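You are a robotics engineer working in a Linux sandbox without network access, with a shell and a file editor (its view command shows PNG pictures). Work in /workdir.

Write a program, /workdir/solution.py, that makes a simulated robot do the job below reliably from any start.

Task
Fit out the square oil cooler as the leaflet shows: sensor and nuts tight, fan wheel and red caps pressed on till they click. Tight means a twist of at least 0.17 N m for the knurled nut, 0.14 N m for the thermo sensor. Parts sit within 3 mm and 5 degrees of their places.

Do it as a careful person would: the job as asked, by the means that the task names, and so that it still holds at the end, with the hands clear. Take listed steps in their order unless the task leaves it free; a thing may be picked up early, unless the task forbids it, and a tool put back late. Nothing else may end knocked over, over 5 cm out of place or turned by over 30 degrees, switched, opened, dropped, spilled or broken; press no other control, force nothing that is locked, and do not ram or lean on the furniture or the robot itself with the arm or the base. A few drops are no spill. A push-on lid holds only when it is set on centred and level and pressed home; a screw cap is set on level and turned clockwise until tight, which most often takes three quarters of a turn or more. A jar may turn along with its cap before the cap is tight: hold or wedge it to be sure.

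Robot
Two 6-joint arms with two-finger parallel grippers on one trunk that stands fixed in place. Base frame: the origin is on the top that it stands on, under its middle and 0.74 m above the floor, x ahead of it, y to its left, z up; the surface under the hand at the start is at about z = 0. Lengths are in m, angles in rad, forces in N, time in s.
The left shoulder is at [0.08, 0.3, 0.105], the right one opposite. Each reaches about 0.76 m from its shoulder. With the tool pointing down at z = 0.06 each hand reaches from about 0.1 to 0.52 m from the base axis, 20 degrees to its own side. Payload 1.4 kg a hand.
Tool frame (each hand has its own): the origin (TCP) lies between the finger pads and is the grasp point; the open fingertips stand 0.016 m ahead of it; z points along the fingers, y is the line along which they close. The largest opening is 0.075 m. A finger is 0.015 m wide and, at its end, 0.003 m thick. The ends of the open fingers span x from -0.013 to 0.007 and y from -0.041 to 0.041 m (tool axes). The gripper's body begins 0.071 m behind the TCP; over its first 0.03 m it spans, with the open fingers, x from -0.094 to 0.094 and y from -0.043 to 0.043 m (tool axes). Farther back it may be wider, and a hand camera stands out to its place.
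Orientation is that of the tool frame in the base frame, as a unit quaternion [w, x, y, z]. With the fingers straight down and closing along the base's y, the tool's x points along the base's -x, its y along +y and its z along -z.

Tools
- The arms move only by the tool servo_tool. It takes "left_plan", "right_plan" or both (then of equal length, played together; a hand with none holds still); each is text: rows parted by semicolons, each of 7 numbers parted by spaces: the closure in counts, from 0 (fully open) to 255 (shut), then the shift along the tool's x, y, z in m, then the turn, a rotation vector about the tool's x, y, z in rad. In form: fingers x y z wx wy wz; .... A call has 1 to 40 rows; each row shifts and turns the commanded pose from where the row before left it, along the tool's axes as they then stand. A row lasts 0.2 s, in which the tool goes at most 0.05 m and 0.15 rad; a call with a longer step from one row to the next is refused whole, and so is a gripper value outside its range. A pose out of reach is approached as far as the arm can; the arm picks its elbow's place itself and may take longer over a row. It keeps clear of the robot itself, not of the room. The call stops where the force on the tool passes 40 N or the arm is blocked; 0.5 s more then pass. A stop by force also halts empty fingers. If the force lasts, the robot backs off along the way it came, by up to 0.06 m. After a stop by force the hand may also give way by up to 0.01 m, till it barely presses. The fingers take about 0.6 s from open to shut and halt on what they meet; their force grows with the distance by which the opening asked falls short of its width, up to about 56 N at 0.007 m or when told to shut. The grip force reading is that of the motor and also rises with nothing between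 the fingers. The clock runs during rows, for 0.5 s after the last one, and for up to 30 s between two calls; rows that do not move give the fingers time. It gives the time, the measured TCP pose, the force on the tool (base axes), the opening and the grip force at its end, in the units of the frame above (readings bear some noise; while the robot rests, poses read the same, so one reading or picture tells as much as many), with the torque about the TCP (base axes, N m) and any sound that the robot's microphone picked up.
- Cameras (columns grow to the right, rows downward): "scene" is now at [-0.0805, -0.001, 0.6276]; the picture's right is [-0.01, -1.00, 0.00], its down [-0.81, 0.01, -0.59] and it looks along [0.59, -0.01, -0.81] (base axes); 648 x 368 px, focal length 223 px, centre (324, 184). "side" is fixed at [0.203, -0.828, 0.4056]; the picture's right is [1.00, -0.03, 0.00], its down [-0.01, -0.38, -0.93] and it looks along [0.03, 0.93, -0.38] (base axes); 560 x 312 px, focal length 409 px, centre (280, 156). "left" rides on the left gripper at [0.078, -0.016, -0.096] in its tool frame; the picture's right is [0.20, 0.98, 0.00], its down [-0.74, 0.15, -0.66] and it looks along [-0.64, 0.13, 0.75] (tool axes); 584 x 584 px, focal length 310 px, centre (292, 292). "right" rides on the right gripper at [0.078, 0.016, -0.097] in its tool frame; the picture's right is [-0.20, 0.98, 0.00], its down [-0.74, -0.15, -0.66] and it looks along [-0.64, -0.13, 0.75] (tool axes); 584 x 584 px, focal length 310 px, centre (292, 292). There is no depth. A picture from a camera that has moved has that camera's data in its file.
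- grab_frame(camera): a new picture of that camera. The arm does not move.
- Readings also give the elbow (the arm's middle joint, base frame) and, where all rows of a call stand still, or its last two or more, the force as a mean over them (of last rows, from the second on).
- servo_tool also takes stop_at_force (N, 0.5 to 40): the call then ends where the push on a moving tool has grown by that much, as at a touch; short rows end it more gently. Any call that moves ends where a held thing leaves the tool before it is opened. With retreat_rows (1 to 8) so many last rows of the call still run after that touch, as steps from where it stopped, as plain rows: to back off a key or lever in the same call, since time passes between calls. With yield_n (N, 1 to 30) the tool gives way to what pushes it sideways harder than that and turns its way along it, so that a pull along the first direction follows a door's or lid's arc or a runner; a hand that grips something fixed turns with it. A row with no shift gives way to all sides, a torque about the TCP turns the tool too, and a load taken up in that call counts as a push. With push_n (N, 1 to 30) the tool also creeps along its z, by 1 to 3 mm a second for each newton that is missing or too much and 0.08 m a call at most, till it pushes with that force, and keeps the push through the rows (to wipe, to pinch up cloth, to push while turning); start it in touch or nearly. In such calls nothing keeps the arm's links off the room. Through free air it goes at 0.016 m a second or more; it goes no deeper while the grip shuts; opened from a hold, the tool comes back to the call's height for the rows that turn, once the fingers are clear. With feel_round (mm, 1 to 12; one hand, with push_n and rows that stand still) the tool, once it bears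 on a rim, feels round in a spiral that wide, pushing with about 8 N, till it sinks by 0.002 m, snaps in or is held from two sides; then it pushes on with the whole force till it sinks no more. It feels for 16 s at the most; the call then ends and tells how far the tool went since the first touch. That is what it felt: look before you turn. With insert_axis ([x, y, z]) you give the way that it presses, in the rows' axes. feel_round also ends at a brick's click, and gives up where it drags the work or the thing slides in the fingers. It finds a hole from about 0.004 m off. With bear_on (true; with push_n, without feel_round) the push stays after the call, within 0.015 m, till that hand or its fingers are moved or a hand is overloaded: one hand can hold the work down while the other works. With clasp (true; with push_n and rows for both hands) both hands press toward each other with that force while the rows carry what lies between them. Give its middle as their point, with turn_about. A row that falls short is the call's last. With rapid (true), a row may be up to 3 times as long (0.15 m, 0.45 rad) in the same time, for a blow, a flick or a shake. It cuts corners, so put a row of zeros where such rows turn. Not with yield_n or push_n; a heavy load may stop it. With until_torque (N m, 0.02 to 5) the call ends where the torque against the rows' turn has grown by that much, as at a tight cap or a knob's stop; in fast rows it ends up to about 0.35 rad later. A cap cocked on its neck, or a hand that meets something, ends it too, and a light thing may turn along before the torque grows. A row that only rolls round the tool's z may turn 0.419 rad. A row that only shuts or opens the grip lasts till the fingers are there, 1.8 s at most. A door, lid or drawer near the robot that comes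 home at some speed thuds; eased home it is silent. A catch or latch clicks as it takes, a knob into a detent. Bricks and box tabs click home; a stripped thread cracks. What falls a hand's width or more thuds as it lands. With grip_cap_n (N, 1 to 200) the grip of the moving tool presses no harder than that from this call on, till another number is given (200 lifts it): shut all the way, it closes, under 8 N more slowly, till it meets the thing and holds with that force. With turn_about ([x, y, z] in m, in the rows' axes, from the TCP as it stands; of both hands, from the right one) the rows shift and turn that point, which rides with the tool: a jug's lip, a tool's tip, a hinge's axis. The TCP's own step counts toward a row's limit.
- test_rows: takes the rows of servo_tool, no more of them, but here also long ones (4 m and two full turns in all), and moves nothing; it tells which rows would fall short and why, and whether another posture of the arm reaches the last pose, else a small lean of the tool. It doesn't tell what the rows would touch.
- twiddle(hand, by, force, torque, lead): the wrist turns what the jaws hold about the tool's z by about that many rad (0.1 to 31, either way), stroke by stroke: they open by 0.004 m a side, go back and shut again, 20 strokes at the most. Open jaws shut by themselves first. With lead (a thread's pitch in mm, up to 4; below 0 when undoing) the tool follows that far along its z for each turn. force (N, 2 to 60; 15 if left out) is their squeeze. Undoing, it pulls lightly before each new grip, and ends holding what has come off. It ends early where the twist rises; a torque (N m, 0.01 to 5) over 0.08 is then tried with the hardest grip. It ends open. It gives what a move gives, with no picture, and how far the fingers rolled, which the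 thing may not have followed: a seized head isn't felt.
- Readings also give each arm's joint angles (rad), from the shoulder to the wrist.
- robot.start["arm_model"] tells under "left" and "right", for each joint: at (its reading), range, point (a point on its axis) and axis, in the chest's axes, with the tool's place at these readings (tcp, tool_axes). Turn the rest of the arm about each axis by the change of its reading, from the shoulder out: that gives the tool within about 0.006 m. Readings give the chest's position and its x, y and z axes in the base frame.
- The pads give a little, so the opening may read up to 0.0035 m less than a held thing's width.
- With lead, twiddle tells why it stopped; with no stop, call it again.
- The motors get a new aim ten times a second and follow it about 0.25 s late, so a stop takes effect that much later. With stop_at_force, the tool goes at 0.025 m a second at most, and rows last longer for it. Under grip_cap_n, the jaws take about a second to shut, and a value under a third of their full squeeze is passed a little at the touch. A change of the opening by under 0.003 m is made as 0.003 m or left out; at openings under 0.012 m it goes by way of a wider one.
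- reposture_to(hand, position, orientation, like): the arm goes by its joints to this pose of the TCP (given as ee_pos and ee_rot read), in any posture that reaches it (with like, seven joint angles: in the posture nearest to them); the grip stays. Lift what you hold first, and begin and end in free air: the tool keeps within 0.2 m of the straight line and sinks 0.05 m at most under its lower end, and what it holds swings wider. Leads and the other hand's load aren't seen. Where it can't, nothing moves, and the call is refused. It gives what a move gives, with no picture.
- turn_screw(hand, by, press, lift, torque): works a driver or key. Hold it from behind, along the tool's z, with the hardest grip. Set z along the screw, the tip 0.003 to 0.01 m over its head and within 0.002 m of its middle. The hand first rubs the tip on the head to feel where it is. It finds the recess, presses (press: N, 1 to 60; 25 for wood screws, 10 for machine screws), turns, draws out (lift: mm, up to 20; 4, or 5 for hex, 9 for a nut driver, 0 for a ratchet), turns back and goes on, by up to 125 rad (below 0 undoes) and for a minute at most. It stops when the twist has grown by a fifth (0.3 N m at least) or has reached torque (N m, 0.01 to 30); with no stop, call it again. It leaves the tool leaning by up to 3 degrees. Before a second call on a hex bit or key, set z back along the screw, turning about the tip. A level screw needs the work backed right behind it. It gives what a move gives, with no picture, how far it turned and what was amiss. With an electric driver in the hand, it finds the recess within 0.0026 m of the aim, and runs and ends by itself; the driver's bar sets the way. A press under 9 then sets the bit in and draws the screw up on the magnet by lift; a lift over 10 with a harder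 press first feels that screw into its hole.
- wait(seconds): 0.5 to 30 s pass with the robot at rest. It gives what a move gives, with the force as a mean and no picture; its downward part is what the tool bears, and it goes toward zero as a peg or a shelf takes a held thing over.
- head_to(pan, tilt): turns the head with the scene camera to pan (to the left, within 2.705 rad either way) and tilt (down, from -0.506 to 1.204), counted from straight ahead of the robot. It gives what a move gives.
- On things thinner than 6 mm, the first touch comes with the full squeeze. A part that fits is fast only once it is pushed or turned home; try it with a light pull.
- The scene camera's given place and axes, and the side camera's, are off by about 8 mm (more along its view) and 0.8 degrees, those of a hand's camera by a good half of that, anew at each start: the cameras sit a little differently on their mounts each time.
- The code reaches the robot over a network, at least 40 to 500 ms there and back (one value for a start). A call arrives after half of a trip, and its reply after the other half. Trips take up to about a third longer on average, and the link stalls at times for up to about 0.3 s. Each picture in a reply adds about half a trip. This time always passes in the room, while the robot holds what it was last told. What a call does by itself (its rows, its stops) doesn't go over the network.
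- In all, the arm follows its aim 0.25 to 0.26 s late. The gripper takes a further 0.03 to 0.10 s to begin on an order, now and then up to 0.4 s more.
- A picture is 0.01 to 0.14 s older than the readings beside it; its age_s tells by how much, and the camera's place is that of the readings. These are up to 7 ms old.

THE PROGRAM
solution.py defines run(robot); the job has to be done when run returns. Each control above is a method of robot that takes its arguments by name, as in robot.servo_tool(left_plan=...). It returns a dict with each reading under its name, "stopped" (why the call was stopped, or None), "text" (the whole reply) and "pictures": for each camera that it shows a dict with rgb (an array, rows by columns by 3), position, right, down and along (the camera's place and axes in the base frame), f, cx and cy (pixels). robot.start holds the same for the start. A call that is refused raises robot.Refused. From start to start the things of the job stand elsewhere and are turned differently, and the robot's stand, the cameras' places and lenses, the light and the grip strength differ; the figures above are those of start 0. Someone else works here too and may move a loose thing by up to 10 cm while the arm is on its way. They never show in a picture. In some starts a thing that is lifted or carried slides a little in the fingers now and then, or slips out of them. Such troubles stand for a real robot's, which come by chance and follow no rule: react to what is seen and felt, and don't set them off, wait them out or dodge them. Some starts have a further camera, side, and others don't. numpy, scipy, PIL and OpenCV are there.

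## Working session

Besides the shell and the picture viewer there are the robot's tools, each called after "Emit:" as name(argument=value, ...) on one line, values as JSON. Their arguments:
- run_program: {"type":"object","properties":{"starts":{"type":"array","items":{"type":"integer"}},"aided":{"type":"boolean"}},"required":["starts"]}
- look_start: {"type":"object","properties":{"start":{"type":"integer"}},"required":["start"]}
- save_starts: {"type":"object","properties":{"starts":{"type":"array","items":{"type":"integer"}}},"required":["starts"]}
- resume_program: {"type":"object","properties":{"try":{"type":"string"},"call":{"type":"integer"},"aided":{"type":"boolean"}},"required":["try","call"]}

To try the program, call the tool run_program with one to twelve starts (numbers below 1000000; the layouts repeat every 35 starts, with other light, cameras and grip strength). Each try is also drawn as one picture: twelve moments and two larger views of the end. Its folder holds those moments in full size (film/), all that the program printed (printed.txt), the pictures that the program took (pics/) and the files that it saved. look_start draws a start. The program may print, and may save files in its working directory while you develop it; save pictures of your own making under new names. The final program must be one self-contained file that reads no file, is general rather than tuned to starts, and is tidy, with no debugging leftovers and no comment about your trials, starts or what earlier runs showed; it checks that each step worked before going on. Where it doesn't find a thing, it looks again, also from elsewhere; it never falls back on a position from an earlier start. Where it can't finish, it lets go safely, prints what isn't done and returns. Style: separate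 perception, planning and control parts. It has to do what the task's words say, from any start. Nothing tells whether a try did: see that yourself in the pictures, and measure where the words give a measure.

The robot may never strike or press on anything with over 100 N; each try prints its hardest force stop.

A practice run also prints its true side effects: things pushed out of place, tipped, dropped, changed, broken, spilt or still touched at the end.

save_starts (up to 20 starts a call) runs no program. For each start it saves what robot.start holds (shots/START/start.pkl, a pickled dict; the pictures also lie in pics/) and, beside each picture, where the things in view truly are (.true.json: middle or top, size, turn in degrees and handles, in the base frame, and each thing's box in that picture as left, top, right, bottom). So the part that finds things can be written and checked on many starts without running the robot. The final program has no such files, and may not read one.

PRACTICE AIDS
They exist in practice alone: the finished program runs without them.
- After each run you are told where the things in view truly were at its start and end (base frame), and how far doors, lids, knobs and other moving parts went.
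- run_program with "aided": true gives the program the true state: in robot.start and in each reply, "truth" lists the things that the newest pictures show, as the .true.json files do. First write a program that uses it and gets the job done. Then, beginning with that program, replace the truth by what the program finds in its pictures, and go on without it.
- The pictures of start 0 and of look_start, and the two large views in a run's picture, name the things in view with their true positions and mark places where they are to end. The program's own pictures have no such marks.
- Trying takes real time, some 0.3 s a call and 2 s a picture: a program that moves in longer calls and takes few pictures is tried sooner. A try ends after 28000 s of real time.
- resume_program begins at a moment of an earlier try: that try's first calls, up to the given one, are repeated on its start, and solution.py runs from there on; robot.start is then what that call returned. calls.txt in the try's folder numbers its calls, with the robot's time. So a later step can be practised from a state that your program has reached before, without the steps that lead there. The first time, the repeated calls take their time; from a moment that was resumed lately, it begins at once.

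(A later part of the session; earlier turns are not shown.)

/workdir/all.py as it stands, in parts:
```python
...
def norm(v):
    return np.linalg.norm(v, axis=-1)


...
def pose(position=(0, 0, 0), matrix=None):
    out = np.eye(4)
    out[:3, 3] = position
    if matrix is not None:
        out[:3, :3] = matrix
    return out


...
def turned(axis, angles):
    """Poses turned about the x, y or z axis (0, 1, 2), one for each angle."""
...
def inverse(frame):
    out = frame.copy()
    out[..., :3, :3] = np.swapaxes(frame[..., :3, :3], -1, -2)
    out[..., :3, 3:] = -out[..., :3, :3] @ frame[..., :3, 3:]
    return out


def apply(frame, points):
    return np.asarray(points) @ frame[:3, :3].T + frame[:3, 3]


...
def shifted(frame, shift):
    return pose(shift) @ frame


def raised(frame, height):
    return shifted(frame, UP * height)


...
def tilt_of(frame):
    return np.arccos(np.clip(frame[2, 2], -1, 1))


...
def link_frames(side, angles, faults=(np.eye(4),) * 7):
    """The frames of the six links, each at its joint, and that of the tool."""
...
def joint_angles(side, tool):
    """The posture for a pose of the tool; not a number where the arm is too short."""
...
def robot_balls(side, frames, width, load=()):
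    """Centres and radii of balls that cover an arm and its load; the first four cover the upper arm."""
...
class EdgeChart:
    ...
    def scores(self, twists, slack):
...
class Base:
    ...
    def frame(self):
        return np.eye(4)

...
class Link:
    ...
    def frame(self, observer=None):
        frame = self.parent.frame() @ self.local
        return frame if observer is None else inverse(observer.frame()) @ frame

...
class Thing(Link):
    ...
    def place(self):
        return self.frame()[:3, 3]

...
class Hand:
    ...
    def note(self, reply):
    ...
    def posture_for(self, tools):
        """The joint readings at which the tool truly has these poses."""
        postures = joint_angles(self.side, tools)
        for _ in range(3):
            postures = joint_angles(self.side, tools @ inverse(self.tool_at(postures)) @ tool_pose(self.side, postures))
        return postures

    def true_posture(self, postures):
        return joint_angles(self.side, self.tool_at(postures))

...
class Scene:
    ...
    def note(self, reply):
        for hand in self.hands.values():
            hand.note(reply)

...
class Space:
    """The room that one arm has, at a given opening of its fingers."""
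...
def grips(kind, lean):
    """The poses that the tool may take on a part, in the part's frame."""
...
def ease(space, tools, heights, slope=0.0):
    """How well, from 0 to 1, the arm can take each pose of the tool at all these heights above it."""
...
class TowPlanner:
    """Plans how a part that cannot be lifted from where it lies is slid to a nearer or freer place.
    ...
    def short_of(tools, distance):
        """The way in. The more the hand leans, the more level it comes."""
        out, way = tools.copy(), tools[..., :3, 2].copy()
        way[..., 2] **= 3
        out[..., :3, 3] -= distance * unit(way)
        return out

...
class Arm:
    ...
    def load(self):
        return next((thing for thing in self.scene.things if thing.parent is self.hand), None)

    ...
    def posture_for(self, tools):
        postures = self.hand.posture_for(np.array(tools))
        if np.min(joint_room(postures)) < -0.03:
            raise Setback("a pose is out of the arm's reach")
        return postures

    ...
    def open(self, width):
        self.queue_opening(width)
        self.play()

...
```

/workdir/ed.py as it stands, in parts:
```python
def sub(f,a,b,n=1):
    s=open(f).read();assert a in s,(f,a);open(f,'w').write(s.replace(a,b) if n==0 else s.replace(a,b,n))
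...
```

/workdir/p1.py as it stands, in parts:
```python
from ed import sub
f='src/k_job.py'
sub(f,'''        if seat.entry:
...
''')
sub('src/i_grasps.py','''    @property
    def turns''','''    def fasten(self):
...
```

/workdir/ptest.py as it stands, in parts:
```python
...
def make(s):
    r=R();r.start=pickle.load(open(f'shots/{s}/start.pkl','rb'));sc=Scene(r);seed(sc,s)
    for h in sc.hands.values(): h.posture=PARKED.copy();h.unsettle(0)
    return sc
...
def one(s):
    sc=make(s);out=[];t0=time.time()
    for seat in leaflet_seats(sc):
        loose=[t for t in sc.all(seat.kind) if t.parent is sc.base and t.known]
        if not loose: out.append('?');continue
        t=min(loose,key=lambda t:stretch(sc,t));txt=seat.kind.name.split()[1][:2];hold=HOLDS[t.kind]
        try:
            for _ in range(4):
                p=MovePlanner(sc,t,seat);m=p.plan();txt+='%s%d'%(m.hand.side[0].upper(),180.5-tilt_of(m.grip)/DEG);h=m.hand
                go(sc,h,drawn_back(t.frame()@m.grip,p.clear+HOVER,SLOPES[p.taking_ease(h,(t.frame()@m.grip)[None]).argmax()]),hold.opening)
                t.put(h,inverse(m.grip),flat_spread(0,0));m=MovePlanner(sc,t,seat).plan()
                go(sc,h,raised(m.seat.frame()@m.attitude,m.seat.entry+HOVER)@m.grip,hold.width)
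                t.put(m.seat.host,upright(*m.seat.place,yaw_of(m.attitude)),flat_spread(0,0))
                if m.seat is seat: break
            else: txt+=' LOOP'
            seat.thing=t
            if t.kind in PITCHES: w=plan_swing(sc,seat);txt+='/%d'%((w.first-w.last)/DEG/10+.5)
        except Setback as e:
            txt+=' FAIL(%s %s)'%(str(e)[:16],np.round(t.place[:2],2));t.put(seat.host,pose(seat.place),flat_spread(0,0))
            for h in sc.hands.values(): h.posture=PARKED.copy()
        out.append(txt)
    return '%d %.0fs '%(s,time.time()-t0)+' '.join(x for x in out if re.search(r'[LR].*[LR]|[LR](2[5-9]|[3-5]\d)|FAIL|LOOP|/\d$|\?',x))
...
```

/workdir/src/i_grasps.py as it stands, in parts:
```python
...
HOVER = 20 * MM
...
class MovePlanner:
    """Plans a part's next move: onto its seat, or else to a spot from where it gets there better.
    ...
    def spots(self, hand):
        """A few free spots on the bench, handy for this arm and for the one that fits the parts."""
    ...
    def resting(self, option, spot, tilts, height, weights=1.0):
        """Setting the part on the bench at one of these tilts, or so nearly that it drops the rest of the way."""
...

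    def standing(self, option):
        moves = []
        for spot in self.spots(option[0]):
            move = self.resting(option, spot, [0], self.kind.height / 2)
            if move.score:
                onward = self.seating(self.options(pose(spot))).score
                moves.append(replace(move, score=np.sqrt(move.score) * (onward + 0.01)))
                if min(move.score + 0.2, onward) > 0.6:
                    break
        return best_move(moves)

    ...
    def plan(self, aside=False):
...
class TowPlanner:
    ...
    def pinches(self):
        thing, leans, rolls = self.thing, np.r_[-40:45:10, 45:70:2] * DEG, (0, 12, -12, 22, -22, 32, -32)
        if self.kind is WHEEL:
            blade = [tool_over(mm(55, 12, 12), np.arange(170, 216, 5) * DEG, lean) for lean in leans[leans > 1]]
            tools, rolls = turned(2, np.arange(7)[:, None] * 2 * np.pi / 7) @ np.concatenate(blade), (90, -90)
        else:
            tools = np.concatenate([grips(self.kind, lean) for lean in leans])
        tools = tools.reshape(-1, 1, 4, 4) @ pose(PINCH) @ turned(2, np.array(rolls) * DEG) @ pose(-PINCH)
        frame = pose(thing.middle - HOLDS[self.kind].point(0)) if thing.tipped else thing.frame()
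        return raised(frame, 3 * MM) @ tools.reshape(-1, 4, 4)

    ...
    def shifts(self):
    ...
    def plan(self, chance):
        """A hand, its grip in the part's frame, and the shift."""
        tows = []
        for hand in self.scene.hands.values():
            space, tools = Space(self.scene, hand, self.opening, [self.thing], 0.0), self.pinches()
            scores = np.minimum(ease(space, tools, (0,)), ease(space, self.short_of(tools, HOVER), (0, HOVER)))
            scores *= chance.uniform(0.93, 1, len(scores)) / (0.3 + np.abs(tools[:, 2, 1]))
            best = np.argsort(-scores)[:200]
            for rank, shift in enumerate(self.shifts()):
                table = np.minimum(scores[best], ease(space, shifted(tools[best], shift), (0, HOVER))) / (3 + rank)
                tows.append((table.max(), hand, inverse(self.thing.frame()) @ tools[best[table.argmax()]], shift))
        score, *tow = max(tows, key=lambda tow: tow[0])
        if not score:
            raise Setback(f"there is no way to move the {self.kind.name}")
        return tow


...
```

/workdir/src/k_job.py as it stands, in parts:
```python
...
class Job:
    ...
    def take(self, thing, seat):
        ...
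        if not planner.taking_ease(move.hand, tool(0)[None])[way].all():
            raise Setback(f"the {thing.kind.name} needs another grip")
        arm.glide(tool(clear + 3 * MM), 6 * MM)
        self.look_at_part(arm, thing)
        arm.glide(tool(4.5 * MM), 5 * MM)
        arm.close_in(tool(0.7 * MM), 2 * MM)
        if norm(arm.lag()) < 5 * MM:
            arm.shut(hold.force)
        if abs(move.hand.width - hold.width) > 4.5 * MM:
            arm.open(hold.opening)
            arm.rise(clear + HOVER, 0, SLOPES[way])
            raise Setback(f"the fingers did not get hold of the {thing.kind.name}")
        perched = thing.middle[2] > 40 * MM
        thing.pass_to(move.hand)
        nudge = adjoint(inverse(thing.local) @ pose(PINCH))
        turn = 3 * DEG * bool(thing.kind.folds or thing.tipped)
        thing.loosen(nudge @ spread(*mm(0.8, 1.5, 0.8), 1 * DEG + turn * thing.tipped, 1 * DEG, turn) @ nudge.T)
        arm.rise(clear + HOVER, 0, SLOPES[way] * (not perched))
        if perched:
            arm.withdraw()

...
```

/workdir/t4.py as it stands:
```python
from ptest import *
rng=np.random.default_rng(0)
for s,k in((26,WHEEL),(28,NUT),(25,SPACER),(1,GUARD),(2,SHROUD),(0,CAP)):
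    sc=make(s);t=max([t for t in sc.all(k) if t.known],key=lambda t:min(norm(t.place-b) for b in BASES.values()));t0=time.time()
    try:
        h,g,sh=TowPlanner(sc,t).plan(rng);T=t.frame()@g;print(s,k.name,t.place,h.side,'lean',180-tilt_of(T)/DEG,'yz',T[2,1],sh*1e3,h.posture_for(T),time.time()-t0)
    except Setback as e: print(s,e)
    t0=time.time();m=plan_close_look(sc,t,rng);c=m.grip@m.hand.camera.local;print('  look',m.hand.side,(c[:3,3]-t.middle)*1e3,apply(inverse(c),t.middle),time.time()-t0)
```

```bash
cd /workdir && cat src/a_kinematics.py src/e_belief.py
```

```text
# ======================================================================================
# Kinematics: angles are swing, shoulder, elbow, wrist pitch, wrist yaw and roll, all zero
# with the upper arm upright and the hand stretched ahead. Arrays of postures are allowed.
# ======================================================================================

BASES = {"left": mm(60, 300, 105), "right": mm(60, -300, 105)}
LINKS = mm((20, 0, 0), (0, 0, 264), (245, 0, 60), (74, 0, 0), (0, 0, 0), (166.3, 0, -44))
AXES = (2, 1, 1, 1, 2, 0)
LOWEST = np.array([-2.5, -1.536, -1.25, -1.536, -1.536, -2.059])
HIGHEST = np.array([2.5, 2.059, 1.483, 1.536, 1.536, 2.059])
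FINGERS_AHEAD = turned(1, np.pi / 2)
FINGERS_DOWN = turned(1, np.pi)


def link_frames(side, angles, faults=(np.eye(4),) * 7):
    """The frames of the six links, each at its joint, and that of the tool."""
    frames, frame = [], pose(BASES[side])
    for index, (axis, link) in enumerate(zip(AXES, LINKS)):
        frames.append(frame @ faults[index] @ turned(axis, angles[..., index]))
        frame = frames[-1] @ pose(link)
    return frames + [frame @ faults[6] @ FINGERS_AHEAD]


def tool_pose(side, angles):
    return link_frames(side, angles)[-1]


def joint_angles(side, tool):
    """The posture for a pose of the tool; not a number where the arm is too short."""
    out, upper, fore, wrist = LINKS[:4, 0] + 1j * LINKS[:4, 2]
    hand = tool @ inverse(pose(LINKS[5]) @ FINGERS_AHEAD)
    place = hand[..., :3, 3] - BASES[side]
    swing = np.arctan2(place[..., 1], place[..., 0])
    hand = turned(2, -swing) @ hand
    dip = wrap(np.arctan2(-hand[..., 2, 0], hand[..., 0, 0]) - np.pi / 2) + np.pi / 2
    span = norm(place[..., :2]) + 1j * place[..., 2] - out - wrist * np.exp(-1j * dip)
    with np.errstate(invalid="ignore"):
        bend = np.arccos((abs(upper) ** 2 + abs(span) ** 2 - abs(fore) ** 2) / (2 * abs(upper * span)))
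        shoulder = np.pi / 2 - np.angle(span) - bend
        slant = -np.angle((span - upper * np.exp(-1j * shoulder)) / fore)
    return np.stack([swing, shoulder, slant - shoulder, dip - slant, np.arcsin(hand[..., 1, 0].clip(-1, 1)),
                     np.arctan2(-hand[..., 1, 2], hand[..., 1, 1])], -1)


def joint_room(angles):
    """How far the posture is from the nearest end stop."""
    return np.nan_to_num(np.minimum(angles - LOWEST, HIGHEST - angles).min(-1), nan=-1.0)


# ======================================================================================
# Perception: what is believed about arms, cameras and things, and how pictures change it
# ======================================================================================

class Belief:
    """An extended Kalman filter. Each member owns a slot of it and takes its corrections."""

    def __init__(self):
        self.members, self.covariance = [], np.zeros((0, 0))

    def enrol(self, member, covariance):
        first = len(self.covariance)
        self.members.append(member)
        self.covariance = block_diag(self.covariance, covariance)
        return slice(first, len(self.covariance))

    def forget(self, slot, covariance, kept=0.0):
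        self.covariance[slot] *= kept
        self.covariance[:, slot] *= kept
        self.covariance[slot, slot] += covariance

    def redefine(self, slot, slope):
        self.covariance[slot] = slope @ self.covariance
        self.covariance[:, slot] = self.covariance @ slope.T

    def learn(self, link, observer, information, pull):
        """Takes in a measure of the twist by which the link is off, as the observer sees it."""
        back, slope = inverse(link.frame(observer)), link.slope(observer)
        cross = self.covariance @ slope.T
        gain = cross @ np.linalg.inv(np.eye(6) + information @ slope @ cross)
        change = np.zeros(len(cross))
        for _ in range(2):
            bent = to_twist(back @ link.frame(observer)) - slope @ change
            step = gain @ (pull - information @ bent) - change
            change += step
            for member in self.members:
                member.correct(step[member.slot])
        self.covariance -= gain @ information @ cross.T
        self.covariance = (self.covariance + self.covariance.T) / 2


class Base:
    def __init__(self):
        self.belief = Belief()

    def frame(self):
        return np.eye(4)

    def jacobian(self):
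        return np.zeros((6, len(self.belief.covariance)))


class Link:
    """A pose that rides on a parent and is known only roughly."""

    def __init__(self, parent, local, covariance):
        self.parent, self.local, self.belief = parent, local, parent.belief
        self.slot = self.belief.enrol(self, covariance)

    def frame(self, observer=None):
        frame = self.parent.frame() @ self.local
        return frame if observer is None else inverse(observer.frame()) @ frame

    def jacobian(self):
        out = self.parent.jacobian()
        out[:, self.slot] = adjoint(self.frame())
        return out

    def slope(self, observer):
        return adjoint(inverse(self.frame())) @ (self.jacobian() - observer.jacobian())

    def doubt(self, observer):
        slope = self.slope(observer)
        return slope @ self.belief.covariance @ slope.T

    def correct(self, change):
        self.local = self.local @ from_twist(change)

    def loosen(self, covariance):
        self.belief.forget(self.slot, covariance, kept=1.0)

    def put(self, parent, local, covariance):
        self.parent, self.local = parent, local
        self.belief.forget(self.slot, covariance)

    def pass_to(self, parent):
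        self.belief.redefine(self.slot, self.slope(parent))
        self.parent, self.local = parent, self.frame(parent)


def flat_spread(shift, turn):
    """The doubt about a thing that stands on something level."""
    return spread(shift, shift, 0.1 * MM, 0.05 * DEG, 0.05 * DEG, turn)


class Thing(Link):
    def __init__(self, kind, base):
        super().__init__(base, np.eye(4), np.zeros((6, 6)))
        self.kind, self.known = kind, False
        self.fallen = False     # it may lie any way up, and on top of other things
        self.glimpsed = False   # it has fallen and been sighted, but not yet been looked at closely

    def put(self, parent, local, covariance):
        super().put(parent, local, covariance)
        self.known = True

    @property
    def place(self):
        return self.frame()[:3, 3]

    @property
    def middle(self):
        return apply(self.frame(), self.kind.middle)

    @property
    def tipped(self):
        return tilt_of(self.frame()) > 30 * DEG

    def distance(self, points):
        local = apply(inverse(upright(*self.middle, yaw_of(self.frame()))), points)
        return np.min([bulk.distance(local) for bulk in self.kind.bulks], 0)

    def drift(self, shift, turn):
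        """The doubt that comes of its sliding over a level surface."""
        level = adjoint(pose(matrix=self.frame()[:3, :3].T))
        return level @ flat_spread(shift, turn) @ level.T


class Hand:
    """An arm's readings and their errors: a lasting fault at each joint, and a passing play."""
    USUAL_FAULTS = mm((0, 0, -2, 0, -15, 0), (0, 0, 0, 0, 12, 0), *[[0] * 6] * 5)
    FAULT_SIZES = mm((20, 15, 8, 5, 10, 8), (1.5, 1.5, 1.5, 3, 15, 3), (1.5, 1.5, 1.5, 8, 8, 8),
                     (1.5, 1.5, 1.5, 6, 65, 6), (1, 1, 1, 4, 4, 32), (1, 1, 1, 55, 8, 8), (1, 1, 1, 3, 3, 3))
    PLAY = spread(*mm(4, 3, 3, 4, 4, 6))
    MOUNTS = {"left": from_twist(mm(78.3, -16.35, -96.8, -599.4, -488.1, 1303.7)),
              "right": from_twist(mm(78.3, 16.35, -96.8, -515.0, -632.3, 1689.8))}

    def __init__(self, side, base, reply):
        self.side, self.belief = side, base.belief
        self.slot = self.belief.enrol(self, block_diag(self.PLAY, spread(*self.FAULT_SIZES.ravel())))
        self.play, self.faults = np.zeros(6), [from_twist(fault) for fault in self.USUAL_FAULTS]
        self.camera = Link(self, self.MOUNTS[side], spread(*mm(3, 3, 5), *[0.3 * DEG] * 3))
        self.fingers = Link(self, np.eye(4), np.zeros((6, 6)))
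        self.posture, self.force = np.zeros(6), np.zeros(3)
        self.refused = []       # postures at which the arm would go no farther
        self.note(reply)
        # In its home posture the tool's position, if not its attitude, is read nearly right.
        self.belief.learn(self.fingers, base, spread(1, 1, 1, 0, 0, 0) / (2 * MM) ** 2, np.zeros(6))

    def note(self, reply):
        def reading(name):
            return np.array(reply[f"{self.side}_{name}"], float)

        posture, force = self.posture, self.force
        self.read_pose = pose(reading("ee_pos"), Rotation.from_quat(np.roll(reading("ee_rot"), -1)).as_matrix())
        self.posture = joint_angles(self.side, self.read_pose)
        self.width, self.force = float(reading("width")), reading("wrist_force")
        self.unsettle(0.01 + norm(self.posture - posture) / 0.6 + (norm(self.force - force) / 15) ** 2)

    def unsettle(self, amount):
        kept = np.exp(-amount)
        self.play *= kept
        self.belief.forget(slice(self.slot.start, self.slot.start + 6), (1 - kept ** 2) * self.PLAY, kept)
        self.frames = self.frames_at(self.posture)

    def frames_at(self, postures):
        return link_frames(self.side, postures + self.play, self.faults)

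    def tool_at(self, postures):
        return self.frames_at(postures)[-1]

    def posture_for(self, tools):
        """The joint readings at which the tool truly has these poses."""
        postures = joint_angles(self.side, tools)
        for _ in range(3):
            postures = joint_angles(self.side, tools @ inverse(self.tool_at(postures)) @ tool_pose(self.side, postures))
        return postures

    def true_posture(self, postures):
        return joint_angles(self.side, self.tool_at(postures))

    def room(self, postures):
        return np.minimum(joint_room(postures), joint_room(self.true_posture(postures)))

    def frame(self):
        return self.frames[-1]

    def jacobian(self):
        joints = [adjoint(frame)[:, 3 + axis, None] for frame, axis in zip(self.frames, AXES)]
        seats = [frame @ turned(axis, -angle) for frame, axis, angle in zip(self.frames, AXES, self.posture + self.play)]
        out = np.zeros((6, len(self.belief.covariance)))
        out[:, self.slot] = np.hstack(joints + [adjoint(frame) for frame in seats + self.frames[-1:]])
        return out

    def correct(self, change):
        self.play += change[:6]
        self.faults = [fault @ from_twist(twist) for fault, twist in zip(self.faults, change[6:].reshape(7, 6))]
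        self.frames = self.frames_at(self.posture)
```

```bash
cd /workdir && cat > t6.py <<'E'
from ptest import *
sc=make(26);calls=pickle.load(open('runs/023_start26/calls.pkl','rb'));h=sc.hands['left']
tops=apply(sc.cooler.frame(),mm(*[(x,y,138) for x,y in CORNERS]));print(tops*1e3)
for n,name,k,r,aims in calls[14:27]:
    if name!='servo_tool': continue
    h.note(r);c,rad=robot_balls('left',link_frames('left',h.true_posture(h.posture)),h.width)
    d=norm(c[:,None]-tops)-rad[:,None]-.003;i,j=np.unravel_index(d.argmin(),d.shape)
    F=link_frames('left',h.true_posture(h.posture))
    print(n,h.posture,'aim',joint_angles('left',aims['left'])-h.posture,'gap %.1f ball %d stud %d'%(d.min()*1e3,i,j),'in link2',apply(inverse(F[2]),tops[j])*1e3)
E
python3 t6.py
```

```text
[[173.27 455.75 138.  ]
 [317.25 458.27 138.  ]
 [314.73 602.25 138.  ]
 [170.75 599.73 138.  ]]
15 [ 0.8   1.03 -0.51  0.1  -0.23  1.77] aim [-0.    0.01  0.02 -0.02 -0.01  0.  ] gap 19.8 ball 1 stud 0 in link2 [   2.34   26.4  -116.43]
17 [ 0.8   1.08 -0.5   0.03 -0.25  1.76] aim [-0.    0.    0.01 -0.01  0.   -0.01] gap 14.1 ball 1 stud 0 in link2 [  -2.13   26.87 -110.06]
18 [ 0.78  1.18 -0.69  0.11 -0.22  1.75] aim [ 0.    0.01 -0.01  0.01 -0.   -0.  ] gap 6.0 ball 1 stud 0 in link2 [-32.77  30.82 -94.78]
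19 [ 0.78  1.18 -0.69  0.11 -0.23  1.75] aim [ 0.    0.01 -0.    0.01 -0.   -0.  ] gap 5.5 ball 2 stud 0 in link2 [-33.7   30.51 -93.98]
20 [ 0.78  1.18 -0.69  0.11 -0.23  1.75] aim [ 0.    0.01 -0.01  0.02  0.   -0.  ] gap 5.5 ball 1 stud 0 in link2 [-33.17  30.32 -94.31]
21 [ 0.79  1.18 -0.69  0.11 -0.23  1.75] aim [-0.    0.01 -0.    0.01  0.   -0.  ] gap 5.1 ball 2 stud 0 in link2 [-33.78  29.91 -93.86]
22 [ 0.79  1.18 -0.72  0.04 -0.23  1.74] aim [-0.    0.01  0.03  0.08  0.01  0.  ] gap 5.2 ball 2 stud 0 in link2 [-36.69  30.04 -92.81]
23 [ 0.88  0.9  -0.17 -0.17 -0.33  1.81] aim [ 0.   -0.    0.02  0.05  0.02  0.01] gap 2.3 ball 8 stud 2 in link2 [212.37  -5.65  14.68]
24 [ 0.89  0.9  -0.17 -0.12 -0.33  1.81] aim [ 0.   -0.    0.02  0.    0.01  0.  ] gap 2.1 ball 8 stud 2 in link2 [212.45  -5.95  14.95]
25 [ 0.9   0.83 -0.08 -0.15 -0.33  1.82] aim [ 0.   -0.01  0.04 -0.01 -0.    0.01] gap 0.1 ball 9 stud 2 in link2 [228.77 -12.76  19.92]
26 [ 0.9   0.82 -0.07 -0.09 -0.33  1.81] aim [ 0.   -0.03 -0.   -0.   -0.    0.01] gap -0.2 ball 9 stud 2 in link2 [232.62 -11.89  18.66]
```

```bash
cd /workdir && cat > t5.py <<'E'
from ptest import *
sc=make(28);t=max([t for t in sc.all(NUT) if t.known],key=lambda t:t.place[0]);p=TowPlanner(sc,t)
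h=sc.hands['right']
for op in (.040,.034):
  for up in (2,3,4,5):
    T=np.concatenate([grips(NUT,l*DEG) for l in range(49,70)]).reshape(-1,1,4,4)@pose(PINCH)@turned(2,np.arange(-40,41,4)*DEG)@pose(-PINCH)
    T=raised(t.frame(),up*MM)@T.reshape(-1,4,4);sp=Space(sc,h,op,[t],0.)
    e=ease(sp,T,(0,));e2=ease(sp,p.short_of(T,HOVER),(0,HOVER));ok=np.flatnonzero(np.minimum(e,e2)>0);print(op,up,(e>0).sum(),len(ok))
    for i in ok[np.argsort(np.abs(T[ok,2,1]))[:2]]:
        q=h.posture_for(T[i]);c,r=robot_balls('right',link_frames('right',h.true_posture(q)),op);g=c[:,2]-r
        print('  lean %.0f yz %.2f'%(180-tilt_of(T[i])/DEG,T[i][2,1]),q,'e %.2f'%e[i],'fing %.1f cam %.1f'%(g[12:46].min()*1e3,g[46:].min()*1e3))
E
python3 t5.py
```

```text
0.04 2 0 0
0.04 3 6 6
  lean 58 yz 0.34 [ 0.51  1.33 -1.15  0.39 -0.19  0.55] e 0.13 fing 3.1 cam 1.1
  lean 58 yz 0.34 [ 0.47  1.32 -1.13  0.37 -0.01  0.43] e 0.16 fing 3.1 cam 1.1
0.04 4 19 19
  lean 58 yz 0.34 [ 0.51  1.33 -1.16  0.4  -0.19  0.55] e 0.12 fing 4.1 cam 2.1
  lean 58 yz 0.34 [ 0.47  1.32 -1.14  0.38 -0.01  0.43] e 0.15 fing 4.1 cam 2.1
0.04 5 41 41
  lean 58 yz 0.34 [ 0.51  1.33 -1.16  0.4  -0.19  0.55] e 0.11 fing 5.1 cam 3.1
  lean 58 yz 0.34 [ 0.47  1.33 -1.15  0.38 -0.01  0.43] e 0.14 fing 5.1 cam 3.1
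0.034 2 9 9
  lean 58 yz 0.40 [ 0.5   1.3  -1.09  0.36 -0.18  0.61] e 0.19 fing 2.1 cam 3.3
  lean 58 yz 0.40 [ 0.46  1.31 -1.1   0.35 -0.    0.5 ] e 0.18 fing 2.1 cam 3.3
0.034 3 26 26
  lean 58 yz 0.34 [ 0.51  1.33 -1.15  0.39 -0.19  0.55] e 0.13 fing 4.1 cam 1.1
  lean 58 yz 0.34 [ 0.47  1.32 -1.13  0.37 -0.01  0.43] e 0.16 fing 4.1 cam 1.1
0.034 4 50 50
  lean 58 yz 0.34 [ 0.47  1.32 -1.14  0.38 -0.01  0.43] e 0.15 fing 5.1 cam 2.1
  lean 58 yz 0.34 [ 0.51  1.33 -1.16  0.4  -0.19  0.55] e 0.12 fing 5.1 cam 2.1
0.034 5 70 68
  lean 58 yz 0.34 [ 0.47  1.33 -1.15  0.38 -0.01  0.43] e 0.14 fing 6.1 cam 3.1
  lean 58 yz 0.34 [ 0.51  1.33 -1.16  0.4  -0.19  0.55] e 0.11 fing 6.1 cam 3.1
```

```bash
cd /workdir && cat ed.py && python3 - <<'E'
from ed import *
f='src/i_grasps.py'
sub(f,"np.r_[-40:45:10, 45:70:2] * DEG, (0, 12, -12, 22, -22, 32, -32)","np.r_[-40:45:10, 46:70:2] * DEG, (0, 12, -12, 24, -24, 32, -32)")
sub(f,"return raised(frame, 3 * MM) @ tools.reshape(-1, 4, 4)","return raised(frame, 4 * MM) @ tools.reshape(-1, 4, 4)")
sub(f,"""            scores *= chance.uniform(0.93, 1, len(scores)) / (0.3 + np.abs(tools[:, 2, 1]))
            best = np.argsort(-scores)[:200]
            for rank, shift in enumerate(self.shifts()):
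                table = np.minimum(scores[best], ease(space, shifted(tools[best], shift), (0, HOVER))) / (3 + rank)
""","""            scores *= chance.uniform(0.93, 1, len(scores)) / (0.3 + np.abs(tools[:, 2, 1])) ** 2
            best = np.argsort(-scores)[:200]
            for rank, shift in enumerate(self.shifts()):
                table = scores[best] * ease(space, shifted(tools[best], shift), (0, HOVER)) ** 2 / (3 + rank)
""")
E
python3 -c "import lib" && python3 t4.py
```

```text
def sub(f,a,b,n=1):
    s=open(f).read();assert a in s,(f,a);open(f,'w').write(s.replace(a,b) if n==0 else s.replace(a,b,n))
def span(f,a,b,new):
    s=open(f).read();i=s.index(a);j=s.index(b,i);open(f,'w').write(s[:i]+new+s[j:])
26 fan wheel [0.62 0.82 0.  ] left lean 58.000000000000014 yz 0.8480480961564261 [-79.32  10.44   0.  ] [ 0.8   1.13 -0.63  0.08 -0.24  1.74] 0.222761869430542
  look left [-130.84 -259.27  140.23] [ 0.   -0.14  0.29] 0.36516904830932617
28 knurled nut [0.7  0.04 0.  ] right lean 59.999999999999986 yz 0.45892354478071395 [-54.53  -7.18   0.  ] [ 0.46  1.23 -0.92  0.21 -0.    0.57] 0.5343413352966309
  look right [-191.13  -57.46   97.23] [-0.  -0.1  0.2] 0.39743590354919434
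25 rubber spacer [ 0.69 -0.14  0.  ] right lean 46.00000000000003 yz 0.0 [-79.32 -10.44   0.  ] [ 0.29  1.07 -0.78  0.5  -0.17  0.17] 0.7919700145721436
  look right [-171.3   -51.4   128.11] [-0.  -0.1  0.2] 0.409818172454834
1 fan guard [ 0.27 -0.24  0.  ] right lean 0.0 yz -2.5461838666528314e-17 [ -7.18 -54.53   0.  ] [0.28 0.04 0.62 0.92 0.   0.1 ] 1.8756647109985352
  look right [-10.81 -84.19 234.08] [-0.   -0.05  0.24] 0.4844515323638916
2 fan shroud [0.17 0.5  0.  ] left lean 0.0 yz 6.489639307497149e-17 [43.63 33.48  0.  ] [ 0.82  0.12  0.38  1.07  0.01 -0.02] 0.857429027557373
  look left [-91.33 -47.87 227.74] [ 0.   -0.11  0.22] 0.3413577079772949
0 port cap [ 0.19 -0.04  0.  ] left lean 0.0 yz 4.981087280387182e-17 [-48.7  -63.47   0.  ] [-1.21  0.55 -0.06  1.08 -0.01  0.1 ] 2.4788460731506348
  look left [  8.97  27.95 150.16] [-0.   -0.03  0.15] 0.6645669937133789
```

```bash
cd /workdir && cat drops.py stub_drops.py; cat src/f_scene.py src/g_finder.py
```

```text
"""dev only: opens the fingers in mid-carry once for each seat, to practise the recovery"""
import numpy as np,dev2
def patch(M,log,kinds=None,tight=False,seed=0):
    rng=np.random.default_rng(dev2.start_no()+seed);did=set();J=M.Job
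    if not tight:
        def tighten(self,seat): seat.done=True
        J.tighten=tighten
    sd=J.set_down
    def set_down(self,move):
        seat=next(s for s in self.seats if not s.done);arm=self.arms[move.hand]
        if seat not in did:
            did.add(seat)
            if rng.uniform()<kinds.get(seat.kind.name.split()[1],0):
                goal=arm.posture_for(M.raised(move.seat.frame()@move.attitude,move.seat.entry+M.HOVER)@M.inverse(arm.load.local))
                play=arm.play
                def cut(**k):
                    del arm.play
                    rows=arm.rows;n=min(len(rows)-1,int(rng.integers(2,14)))
                    for _,t in reversed(rows[n+1:]): arm.aim=arm.aim@M.inverse(M.from_twist(t))
                    c=int(255*(1-(arm.hand.width+.008)/.075));arm.rows=rows[:n]+[(c,rows[n][1])]
                    log.say('DROP',seat.kind.name,'row',n,'of',len(rows));play(**k);arm.wanted=arm.hand.posture;arm.shut(20)
                arm.play=cut;arm.travel(goal)
        sd(self,move)
    J.set_down=set_down
    ps=J.persist
    def persist(self,step,*a):
        ok=ps(self,step,*a)
        if not ok and a and a[0].kind.radius<.02:
            seat=a[0];log.say('GAVE UP',seat.kind.name);print('GAVE UP',seat.kind.name)
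            if not ps(self,self.clear_away): return False
            seat.done=True
            if not seat.thing:
                l=self.scene.loose(seat.kind);t=([x for x in l if x.fallen] or l)[0]
                if t.known: t.pass_to(self.scene.bench)
                else: t.parent=self.scene.bench
            return True
        return ok
    J.persist=persist
import sys; sys.path.insert(0,'/workdir')
import dev3,dev2,drops
def patch(M,log):
    s=dev2.start_no()
    if s in (15,17,18): drops.patch(M,log,dict(sensor=1,cap=1,spacer=.7,nut=1))
    if s in (20,21): drops.patch(M,log,dict(sensor=1,shroud=1,motor=1,wheel=1,guard=1,nut=.5))
def run(robot): dev3.logged(robot,patch=patch)
class View:
    """A picture with its camera. It holds until the camera, or what it shows, moves."""
    FAINT, SOME, ENOUGH, PLENTY = 0.37, 0.45, 0.5, 0.68      # shares of an outline that lie on edges

    def __init__(self, scene, camera, picture):
        self.scene, self.camera, self.picture = scene, camera, picture

    def robot_covers(self):
        covers, back = [], inverse(self.camera.frame())
        for hand in self.scene.hands.values():
            if hand.camera is self.camera:
                covers.append((gripper_blocks(hand.width), back @ hand.frame()))
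            else:
                covers.append(([Balls(*robot_balls(hand.side, hand.frames, hand.width))], back))
        return covers

    def covers(self, thing, guess):
        """The solids that may stand between the camera and a thing."""
        def cone(kind, frame):
            middle = apply(frame, kind.middle)
            size = np.hypot(kind.radius, kind.height / 2) / norm(middle)
            return unit(middle), np.arcsin(size) if size < 1 else np.pi

        covers, (way, width) = self.robot_covers(), cone(thing.kind, guess)
        for other in self.scene.known(thing is self.scene.cooler):
            frame = other.frame(self.camera)
            other_way, other_width = cone(other.kind, frame)
            if other is not thing and way @ other_way > np.cos(min(np.pi, width + other_width)):
                covers.append((other.kind.solids, frame))
        return covers

    def share(self, thing):
        guess = thing.frame(self.camera)
        return Outline(self.picture, thing.kind.solids, guess, self.covers(thing, guess)).share

    def match(self, thing, doubt):
        guess = thing.frame(self.camera)
        doubt = doubt + spread(*[0.7 * MM] * 3, *[0.2 * DEG] * 3)
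        covers = self.covers(thing, guess)
        fit = fit_outline(self.picture, thing.kind.solids, guess, doubt, covers)
        fit.support /= thing.kind.clarity
        if thing.kind is COOLER and fit.support > self.ENOUGH:
            marks = [Outline(self.picture, cooler_marks(), fit.frame @ turned(2, yaw), covers) for yaw in (0, np.pi)]
            if min(map(len, marks)) > 40 and marks[1].support() > max(marks[0].support() + 0.1, 0.4):
                fit.support = 0.4
        return fit

    def accept(self, link, fit, size, roughness):
        """Learns from a fit, allowing for the faults of an outline of that size."""
        eye, size = inverse(fit.frame)[:3, 3], size * np.sqrt(fit.share)
        faults = spread(1, 1, 1, *[1.3 / size] * 3)
        faults[:3, :3] += np.outer(eye, eye) / size ** 2
        damping = np.linalg.inv(np.eye(6) + fit.information @ faults * roughness ** 2)
        link.belief.learn(link, self.camera, damping @ fit.information, damping @ fit.pull)

    def locate(self, thing, leeway=None, least=SOME, share=0.05):
        """Whether the thing is where it is believed to be, or within a leeway. Refines the belief."""
        if leeway is None:
            leeway = thing.drift(5 * MM, 4 * DEG * bool(thing.kind.folds or thing.tipped))
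        doubt = 1.5 * thing.doubt(self.camera)
        fit = self.match(thing, doubt)
        found = fit.support > least and fit.share > share and fit.surprise < 5
        if leeway.any() and fit.share and (fit.support < self.PLENTY or fit.surprise > 4):
            other = self.match(thing, doubt + leeway)
            better = other.merit > fit.merit + 0.03 / np.sqrt(fit.share) or fit.surprise > 4 or not found
            if better and other.support > least + 0.05 and other.share > 0.15 and other.surprise < 5:
                fit, found = other, True
                thing.loosen(leeway)
        if found:
            self.accept(thing, fit, thing.kind.radius, thing.kind.roughness)
        return found

    def review(self, reach, skip=()):
        """Locates the things on the bench that are in plain view, and forgets those that are gone."""
        for thing in self.scene.known():
            away = norm(thing.frame(self.camera)[:3, 3])
            if thing.parent is self.scene.base and thing not in skip and away < min(reach, 50 * thing.kind.radius):
                share = self.share(thing)
                if share > 0.3 and not self.locate(thing) and share > 0.6 and thing.kind in PARTS + CLUTTER:
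                    thing.known = False


class Scene:
    def __init__(self, robot):
        self.robot, self.base = robot, Base()
        self.hands = {side: Hand(side, self.base, robot.start) for side in BASES}
        self.head = Link(self.base, np.eye(4), np.zeros((6, 6)))
        self.head_camera = Link(self.head, np.eye(4), spread(*mm(6, 6, 10), *[0.6 * DEG] * 3))
        self.things = [Thing(kind, self.base) for kind in KINDS for _ in range(kind.count)]
        self.bench, self.cooler = self.all(BENCH) + self.all(COOLER)
        self.pictures = {name: Picture(robot.start["pictures"][name]) for name in ("scene", *BASES)}
        for hand in self.hands.values():
            self.calibrate(hand)

    def all(self, kind):
        return [thing for thing in self.things if thing.kind is kind]

    def known(self, riders=False):
        """The things whose places are known; if asked, also those that ride on a lost cooler."""
        return [thing for thing in self.things
                if thing.known and (riders or self.cooler.known or not isinstance(thing.parent, Thing))]

    def loose(self, kind):
        return [thing for thing in self.all(kind) if thing.parent is self.base]

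    def note_fall(self, thing):
        """Like things that are not known cannot be told from the fallen one, so they count as fallen too."""
        thing.pass_to(self.base)
        thing.known = False
        for other in self.loose(thing.kind):
            other.fallen |= not other.known

    def note(self, reply):
        for hand in self.hands.values():
            hand.note(reply)

    def view(self, name):
        if name in self.hands:
            return View(self, self.hands[name].camera, self.pictures[name])
        self.head.local = self.pictures[name].read_pose
        return View(self, self.head_camera, self.pictures[name])

    def look(self, name):
        self.pictures[name] = Picture(self.robot.grab_frame(camera=name)["pictures"][name])
        return self.view(name)

    def calibrate(self, hand):
        """Learns how a hand's camera sits from how it sees the open fingers."""
        view, fingers = self.view(hand.side), hand.fingers
        fit = fit_outline(view.picture, finger_outline(hand.width), fingers.frame(hand.camera),
                          fingers.doubt(hand.camera))
        if fit.support > 0.7:
            view.accept(fingers, fit, 40 * MM, 0.15 * MM)

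    def clearance(self, spots, without=()):
        """How far spots on the bench are from the nearest thing that stands on it."""
        return np.min([bulk.distance(spots) for bulk in ROBOT_STANDS]
                      + [thing.distance(spots) for thing in self.known()
                         if thing.parent is self.base and thing not in without], 0)

    def free_spots(self, step, room, without=()):
        middle, half = BENCH_TOP.middle, BENCH_TOP.half - room
        grid = np.mgrid[-half[0]:half[0]:step, -half[1]:half[1]:step, :1].reshape(3, -1).T
        spots = apply(self.bench.frame(), grid + middle) * (1, 1, 0)
        return spots[self.clearance(spots, without) > room]

    def spots_on_cooler(self, step, height):
        grid = np.mgrid[-0.133:0.136:step, -0.081:0.084:step, :1].reshape(3, -1).T
        return apply(raised(self.cooler.frame(), height), grid)


# ======================================================================================
# Perception: finding things by their colours
# ======================================================================================

def ring(radius, z, count=8):
    return mm(*wreath(count, radius, z, 0))[:, :3]


def oblong(x, y, z):
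    return mm(*[(x * i, y * j, z) for i in (-1, -0.5, 0, 0.5, 1) for j in (-1, 0, 1) if j or abs(i) == 1])


# For each kind its tint, points that have the tint, and points round it that have not.
LOOKS = {
    COOLER: ("grey", [oblong(122, 68, 44), oblong(60, 25, 44)], oblong(165, 110, 25)),
    SHROUD: ("black", [ring(68, 30, 12), ring(18, 6, 4), ring(102, 50, 4), ring(102, 10, 4), ring(95, 30, 4)],
             apply(turned(2, 45 * DEG), np.vstack([ring(105, 30, 4), ring(120, 30, 4)]))),
    GUARD: ("black", [ring(13, 12)], ring(38, 8, 12)),
    TRAY: ("red", [oblong(45, 38, 15)], oblong(85, 78, 15)),
    WHEEL: ("orange", [ring(14, 20, 6), ring(42, 8, 12)], ring(80, 8, 12)),
    MOTOR: ("steel", [ring(9, 26, 4), ring(19, 26)], ring(42, 16, 10)),
    INSULATOR: ("black", [ring(9, 6, 5), ring(5, 26, 5)], ring(36, 16, 10)),
    SENSOR: ("brass", [ring(9, 13)], ring(27, 12, 10)),
    CAP: ("red", [ring(9, 11)], ring(25, 8, 10)),
    NUT: ("brass", [ring(8, 12)], ring(23, 10, 10)),
    SPACER: ("deep black", [ring(6.5, 8)], ring(19, 6, 10)),
}


def ramp(value, start, end):
    return np.clip((value - start) / (end - start), 0, 1)


class Finder:
    """Looks in one view for the things whose places are not known."""

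    def __init__(self, view):
        self.view, self.scene, self.picture = view, view.scene, view.picture
        self.back = inverse(view.camera.frame())
        self.tints = self.tint_maps(self.open_pixels())

    def pixels(self, points):
        return self.picture.project(apply(self.back, points))

    def blinds(self):
        return [thing for thing in self.scene.known() if thing.kind is not GUARD]

    def open_pixels(self):
        """A mask of where the bench top is not hidden by anything known."""
        size, cell = self.picture.size, 6
        grid = np.stack(np.meshgrid(*[np.arange(cell / 2, length, cell) for length in size]), -1)
        rays, eye = self.picture.rays(grid.reshape(-1, 2)), inverse(self.back)
        points = rays * ((eye[2, 3] - 10 * MM) / np.maximum(-rays @ eye[2, :3], 0.1))[:, None]
        covers = self.view.robot_covers() + [(thing.kind.solids, self.back @ thing.frame()) for thing in self.blinds()]
        on_bench = BENCH_TOP.distance(apply(inverse(self.back @ self.scene.bench.frame()), points)) < 20 * MM
        mask = (on_bench & ~hidden(covers, points, np.zeros(3))).reshape(grid.shape[:2])
        return cv2.resize(mask.astype(np.float32), tuple(size)) > 0.9

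    def tint_maps(self, mask):
        """How much each pixel has each tint, judged against the bench top's colour."""
        shade = np.log(self.picture.smooth + 6)
        bench = (shade[mask] if mask.sum() > 1000 else shade.reshape(-1, 3))[::7]
        shade = shade - np.median(bench[bench.mean(1) >= np.median(bench.mean(1))], 0)
        light, red, yellow = shade.mean(2), shade[..., 0] - shade[..., 1], shade[..., 1] - shade[..., 2]
        black = ramp(light, -0.5, -0.85) * ramp(yellow, 0.25, 0.1) * ramp(red, 0.25, 0.12)
        tints = {"red": ramp(red, 0.45, 0.85) * ramp(yellow, 0.55, 0.25),
                 "orange": ramp(red, 0.35, 0.55) * ramp(yellow, 0.4, 0.7),
                 "brass": ramp(yellow, 0.12, 0.33) * ramp(red, 0.5, 0.35),
                 "steel": ramp(red + yellow, -0.05, -0.15), "black": black,
                 "grey": np.maximum(black, ramp(red + yellow, -0.04, -0.11))}
        tints["deep black"] = cv2.morphologyEx(black * ramp(light, -0.3, -1.2), cv2.MORPH_OPEN, np.ones((5, 5)))
        return {name: np.dstack([tint * mask, mask]).astype(np.float32) for name, tint in tints.items()}

    def sample(self, kind, points):
        """For points in the camera's frame: how much of a kind's tint shows there, and whether anything could."""
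        return cv2.remap(self.tints[LOOKS[kind][0]], np.float32(self.picture.project(points)), None, cv2.INTER_LINEAR)

    def spots(self, kind):
        return self.scene.free_spots(3 * MM + kind.radius / 15, min(kind.radius / 3, 20 * MM))

    def proposals(self, kind, spots, least=0.45):
        """Likely poses of a kind of thing, as pairs of score and pose."""
        _, inner, outer = LOOKS[kind]
        spots = spots[self.picture.contains(self.pixels(spots)) & (norm(apply(self.back, spots)) < 50 * kind.radius)]
        if not len(spots):
            return []

        seen = apply(self.back, spots[:32000]).astype(np.float32)

        def mean(points, least):
            tinted, shown = self.sample(kind, seen[:, None] + np.float32(points @ self.back[:3, :3].T)).mean(1).T
            return tinted / np.maximum(shown, least)

        turns = turned(2, np.arange(0, {1: 180, 2: 180, 4: 90}.get(kind.folds, 1), 11.25) * DEG)
        turns = turns[:1] if kind is GUARD else turns
        table = np.array([mean(apply(turn, np.vstack(inner)), 0.65) - mean(apply(turn, outer), 0.3) for turn in turns])
        scores, out = table.max(0), []
        while len(out) < kind.count + 2 + 3 * (kind.radius < 20 * MM) and scores.max() > least:
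            best = scores.argmax()
            near = norm(spots[:len(scores)] - spots[best]) < 1.6 * kind.radius
            middle = spots[:len(scores)][near & (scores > scores[best] - 0.03)].mean(0)
            out.append((scores[best], pose(middle) @ turns[table[:, best].argmax()]))
            scores[near] = 0
        return out

    def trial(self, thing, frame):
        """Fits a thing that is seen in a direction, however unsure the camera's own pose is."""
        kind, camera = thing.kind, self.view.camera
        turn = {0: 0.01, 1: 8, 2: 30, 4: 10}.get(kind.folds, 15) * DEG
        Link.put(thing, self.scene.base, frame, flat_spread(50 * MM, turn))
        sight = unit(inverse(thing.frame(camera))[:3, 3])
        across = block_diag(np.eye(3) - np.outer(sight, sight), np.zeros((3, 3))) / (3 * MM + kind.radius / 18) ** 2
        return self.view.match(thing, np.linalg.inv(np.linalg.inv(thing.doubt(camera)) + across))

    def best_trial(self, thing, frame):
        """Also tries the turns that the colours cannot tell apart."""
        fits = [self.trial(thing, frame)]
        if fits[0].support > 0.3:
            fits += [self.trial(thing, frame @ turned(2, yaw * DEG))
                     for yaw in {COOLER: (180,), GUARD: (30, 60), SENSOR: (30,)}.get(thing.kind, ())]
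        return max(fits, key=lambda fit: fit.merit)

    def unknown(self, kind):
        return next((thing for thing in self.scene.all(kind) if not (thing.known or thing.fallen)), None)

    def discover(self, kinds):
        """Fits all proposals; where two kinds claim one place, the better fit has it."""
        claims, shrouded = [], self.scene.all(SHROUD)[0].parent is self.scene.cooler
        for kind in filter(self.unknown, kinds):
            for score, frame in self.proposals(kind, self.spots(kind)):
                fit = self.best_trial(self.unknown(kind), frame)
                share = min(1.0, fit.share * (2 if kind is COOLER and shrouded else 1))
                if share > 0.4 and fit.support > 0.52 + 0.2 * (1 - share) + 0.15 * (1 - score):
                    claims.append((fit.merit + 0.2 * score, kind, fit.frame))
        for _, kind, seen in sorted(claims, key=lambda claim: -claim[0]):
            eye, thing = self.view.camera.frame(), self.unknown(kind)
            ray = eye[:3, :3] @ seen[:3, 3]
            place = eye[:3, 3] - ray * eye[2, 3] / ray[2]
            if thing and self.scene.clearance(place) > min(kind.radius / 2, 20 * MM):
                fit = self.trial(thing, upright(*place, yaw_of(eye @ seen)))
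                if fit.support > View.ENOUGH:
                    self.view.accept(thing, fit, kind.radius, kind.roughness)
                    thing.known = True


class FallFinder(Finder):
    """Looks for a fallen part. It may lie any way up, on the bench or at some heights on the cooler."""
    PERCHES = {SENSOR: (45, 52), CAP: (45, 54), SPACER: (45,), SHROUD: (52, 132), MOTOR: (45, 63),
               WHEEL: (50, 92, 117), GUARD: (60, 122, 138), NUT: (45, 124)}

    def __init__(self, view, thing):
        self.thing, self.kind = thing, thing.kind
        super().__init__(view)

    def blinds(self):
        return [thing for thing in super().blinds()
                if thing.kind not in PARTS or LOOKS[thing.kind][0] in LOOKS[self.kind][0]]

    def relief(self, frame):
        """By how much the tint is stronger on the part, at a pose in the camera's frame, than just round it."""
        size = np.hypot(self.kind.radius, self.kind.height / 2)
        grid = apply(frame, self.kind.middle) + 1.6 * size * np.mgrid[-1:1:36j, -1:1:36j, :1].T[0]
        shape = hidden([(self.kind.solids, frame)], 3 * grid.reshape(-1, 3), np.zeros(3)).reshape(grid.shape[:2])
        beyond = cv2.distanceTransform(np.uint8(~shape), cv2.DIST_L2, 3)
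        inner, outer = (self.sample(self.kind, grid)[area].sum(0) / max(area.sum(), 1)
                        for area in (shape, (beyond > 1.2) & (beyond < 4)))
        return inner[0] / max(inner[1], 0.6) - outer[0] / max(outer[1], 0.3)

    def places(self):
        scene, kind, step = self.scene, self.kind, 3 * MM + self.kind.radius / 15
        yield from self.proposals(kind, scene.free_spots(step, 4 * MM, scene.all(GUARD)), 0.35)
        for height in mm(*self.PERCHES[kind]):
            yield from self.proposals(kind, scene.spots_on_cooler(step, height), 0.25)[:3]

    def guesses(self):
        """Poses that the colours allow, each with its doubt."""
        kind, large = self.kind, self.kind.radius > 50 * MM
        attitudes = list(turned(2, np.array({GUARD: (0, 30, 60), SENSOR: (0, 30)}.get(kind, (0,))) * DEG))
        for rest in kind.rests:
            attitudes += [rest] if rest[2, 2] < -0.99 else list(turned(2, np.arange(12) * 30 * DEG) @ rest)
        for (_, place), attitude in itertools.product(self.places(), attitudes):
            if large or self.relief(self.back @ place @ attitude) > 0.25:
                height, tilt = ((8 if large else 3) * MM, 7 * DEG) if place[2, 3] > 0 else (1.5 * MM, 3 * DEG)
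                turn = 15 * DEG if kind.folds or abs(attitude[2, 2]) < 0.99 else 0.0
                doubt = spread(*[4 * MM + kind.radius / 12] * 2, height, tilt, tilt, turn)
                level = adjoint(pose(kind.middle, attitude[:3, :3].T))
                yield place @ attitude, level @ doubt @ level.T

    def convinces(self, fit):
        middle = apply(inverse(self.back) @ fit.frame, self.kind.middle)
        taken = any(other.known and norm(other.middle - middle) < 1.5 * self.kind.radius
                    for other in self.scene.all(self.kind))
        if taken or fit.share < 0.4 or fit.support < 0.47:
            return False
        return self.relief(fit.frame) > max(0.3, 2.1 - 0.4 * fit.share - 2 * fit.support)

    def find(self):
        thing, finds = self.thing, []
        for frame, doubt in self.guesses():
            Link.put(thing, self.scene.base, frame, doubt)
            fit = self.view.match(thing, thing.doubt(self.view.camera))
            if self.convinces(fit):
                finds.append((fit, frame, doubt))
        if finds:
            fit, frame, doubt = max(finds, key=lambda find: find[0].evidence)
            thing.put(self.scene.base, frame, doubt)
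            self.view.accept(thing, fit, self.kind.radius, self.kind.roughness)
            thing.glimpsed = True


def discover(view):
    """Finds what it can of the things that are not known: the fallen ones, the large ones, the rest."""
    last_seen = {thing: thing.local for thing in view.scene.things if not thing.known}
    for thing in last_seen:
        if thing.fallen and view.camera is not view.scene.head_camera:
            FallFinder(view, thing).find()
    for large in (True, False):
        kinds = {thing.kind for thing in view.scene.things if not (thing.known or thing.fallen)}
        kinds = [kind for kind in LOOKS if kind in kinds and (kind.radius > 50 * MM) == large]
        if set(kinds) & set(PARTS):
            Finder(view).discover(kinds)
    for thing, local in last_seen.items():
        if not thing.known:
            thing.local = local


def find_room(view):
    """Whether the bench and its leaflets are known, after this view from the head."""
    scene, bench = view.scene, view.scene.bench

    def find(thing, frames, doubt):
        fits = []
        for frame in frames:
            Link.put(thing, scene.base, frame, doubt)
            fits.append(view.match(thing, thing.doubt(view.camera)))
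        best = int(np.argmax([fit.merit * (fit.share > 0.3) for fit in fits]))
        if fits[best].support > 0.62 and fits[best].share > 0.3:
            thing.put(scene.base, frames[best], doubt)
            view.accept(thing, fits[best], thing.kind.radius, thing.kind.roughness)

    if not bench.known:
        find(bench, [upright(0, y) for y in np.arange(0.3, 1.2, 0.1)], flat_spread(40 * MM, 0.5 * DEG))
    for leaflet, sides in zip(scene.all(LEAFLET), ((-0.35, -0.5, -0.65), (-0.95, -1.1, -1.25))):
        if bench.known and not leaflet.known:
            find(leaflet, [bench.frame() @ upright(0.52, y) for y in sides], flat_spread(45 * MM, 1.5 * DEG))
    return all(thing.known for thing in scene.all(LEAFLET))
```

```bash
cd /workdir && python3 - <<'E'
from ed import *
sub('src/k_job.py',"""        if abs(move.hand.width - hold.width) > 4.5 * MM:
            arm.open(hold.opening)
""","""        if abs(move.hand.width - hold.width) > 4.5 * MM:
            if self.setbacks >= 2:
                move.hand.refused.append(move.hand.posture)
            arm.open(hold.opening)
""")
sub('src/i_grasps.py',"""    def standing(self, option):
        moves = []
        for spot in self.spots(option[0]):
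            move = self.resting(option, spot, [0], self.kind.height / 2)
""","""    def standing(self, option):
        hand, choice, scores = option
        best, moves = np.argsort(-scores)[:80], []
        for spot in self.spots(hand):
            move = self.resting((hand, choice[best], scores[best]), spot, [0], self.kind.height / 2)
""")
sub('ptest.py',"p=MovePlanner(sc,t,seat);m=p.plan();txt+=","p=MovePlanner(sc,t,seat);m=p.plan()\n                if not m.score: t.local=shifted(t.local,TowPlanner(sc,t).plan(np.random.default_rng(0))[2]);txt+='RTOWR';continue\n                txt+=")
sub('stub_drops.py',"patch=patch)","patch=patch,cap=4300)")
E
python3 -c "import lib" && python3 ptest.py "[26,28]" && cp stub_drops.py solution.py && cp -r src src_024
```

```text
26 33s caL35L5 spL30L15 whRTOWRL55L5
28 32s whL40L5 nuR0L10/23 nuRTOWRR45L10/23
```

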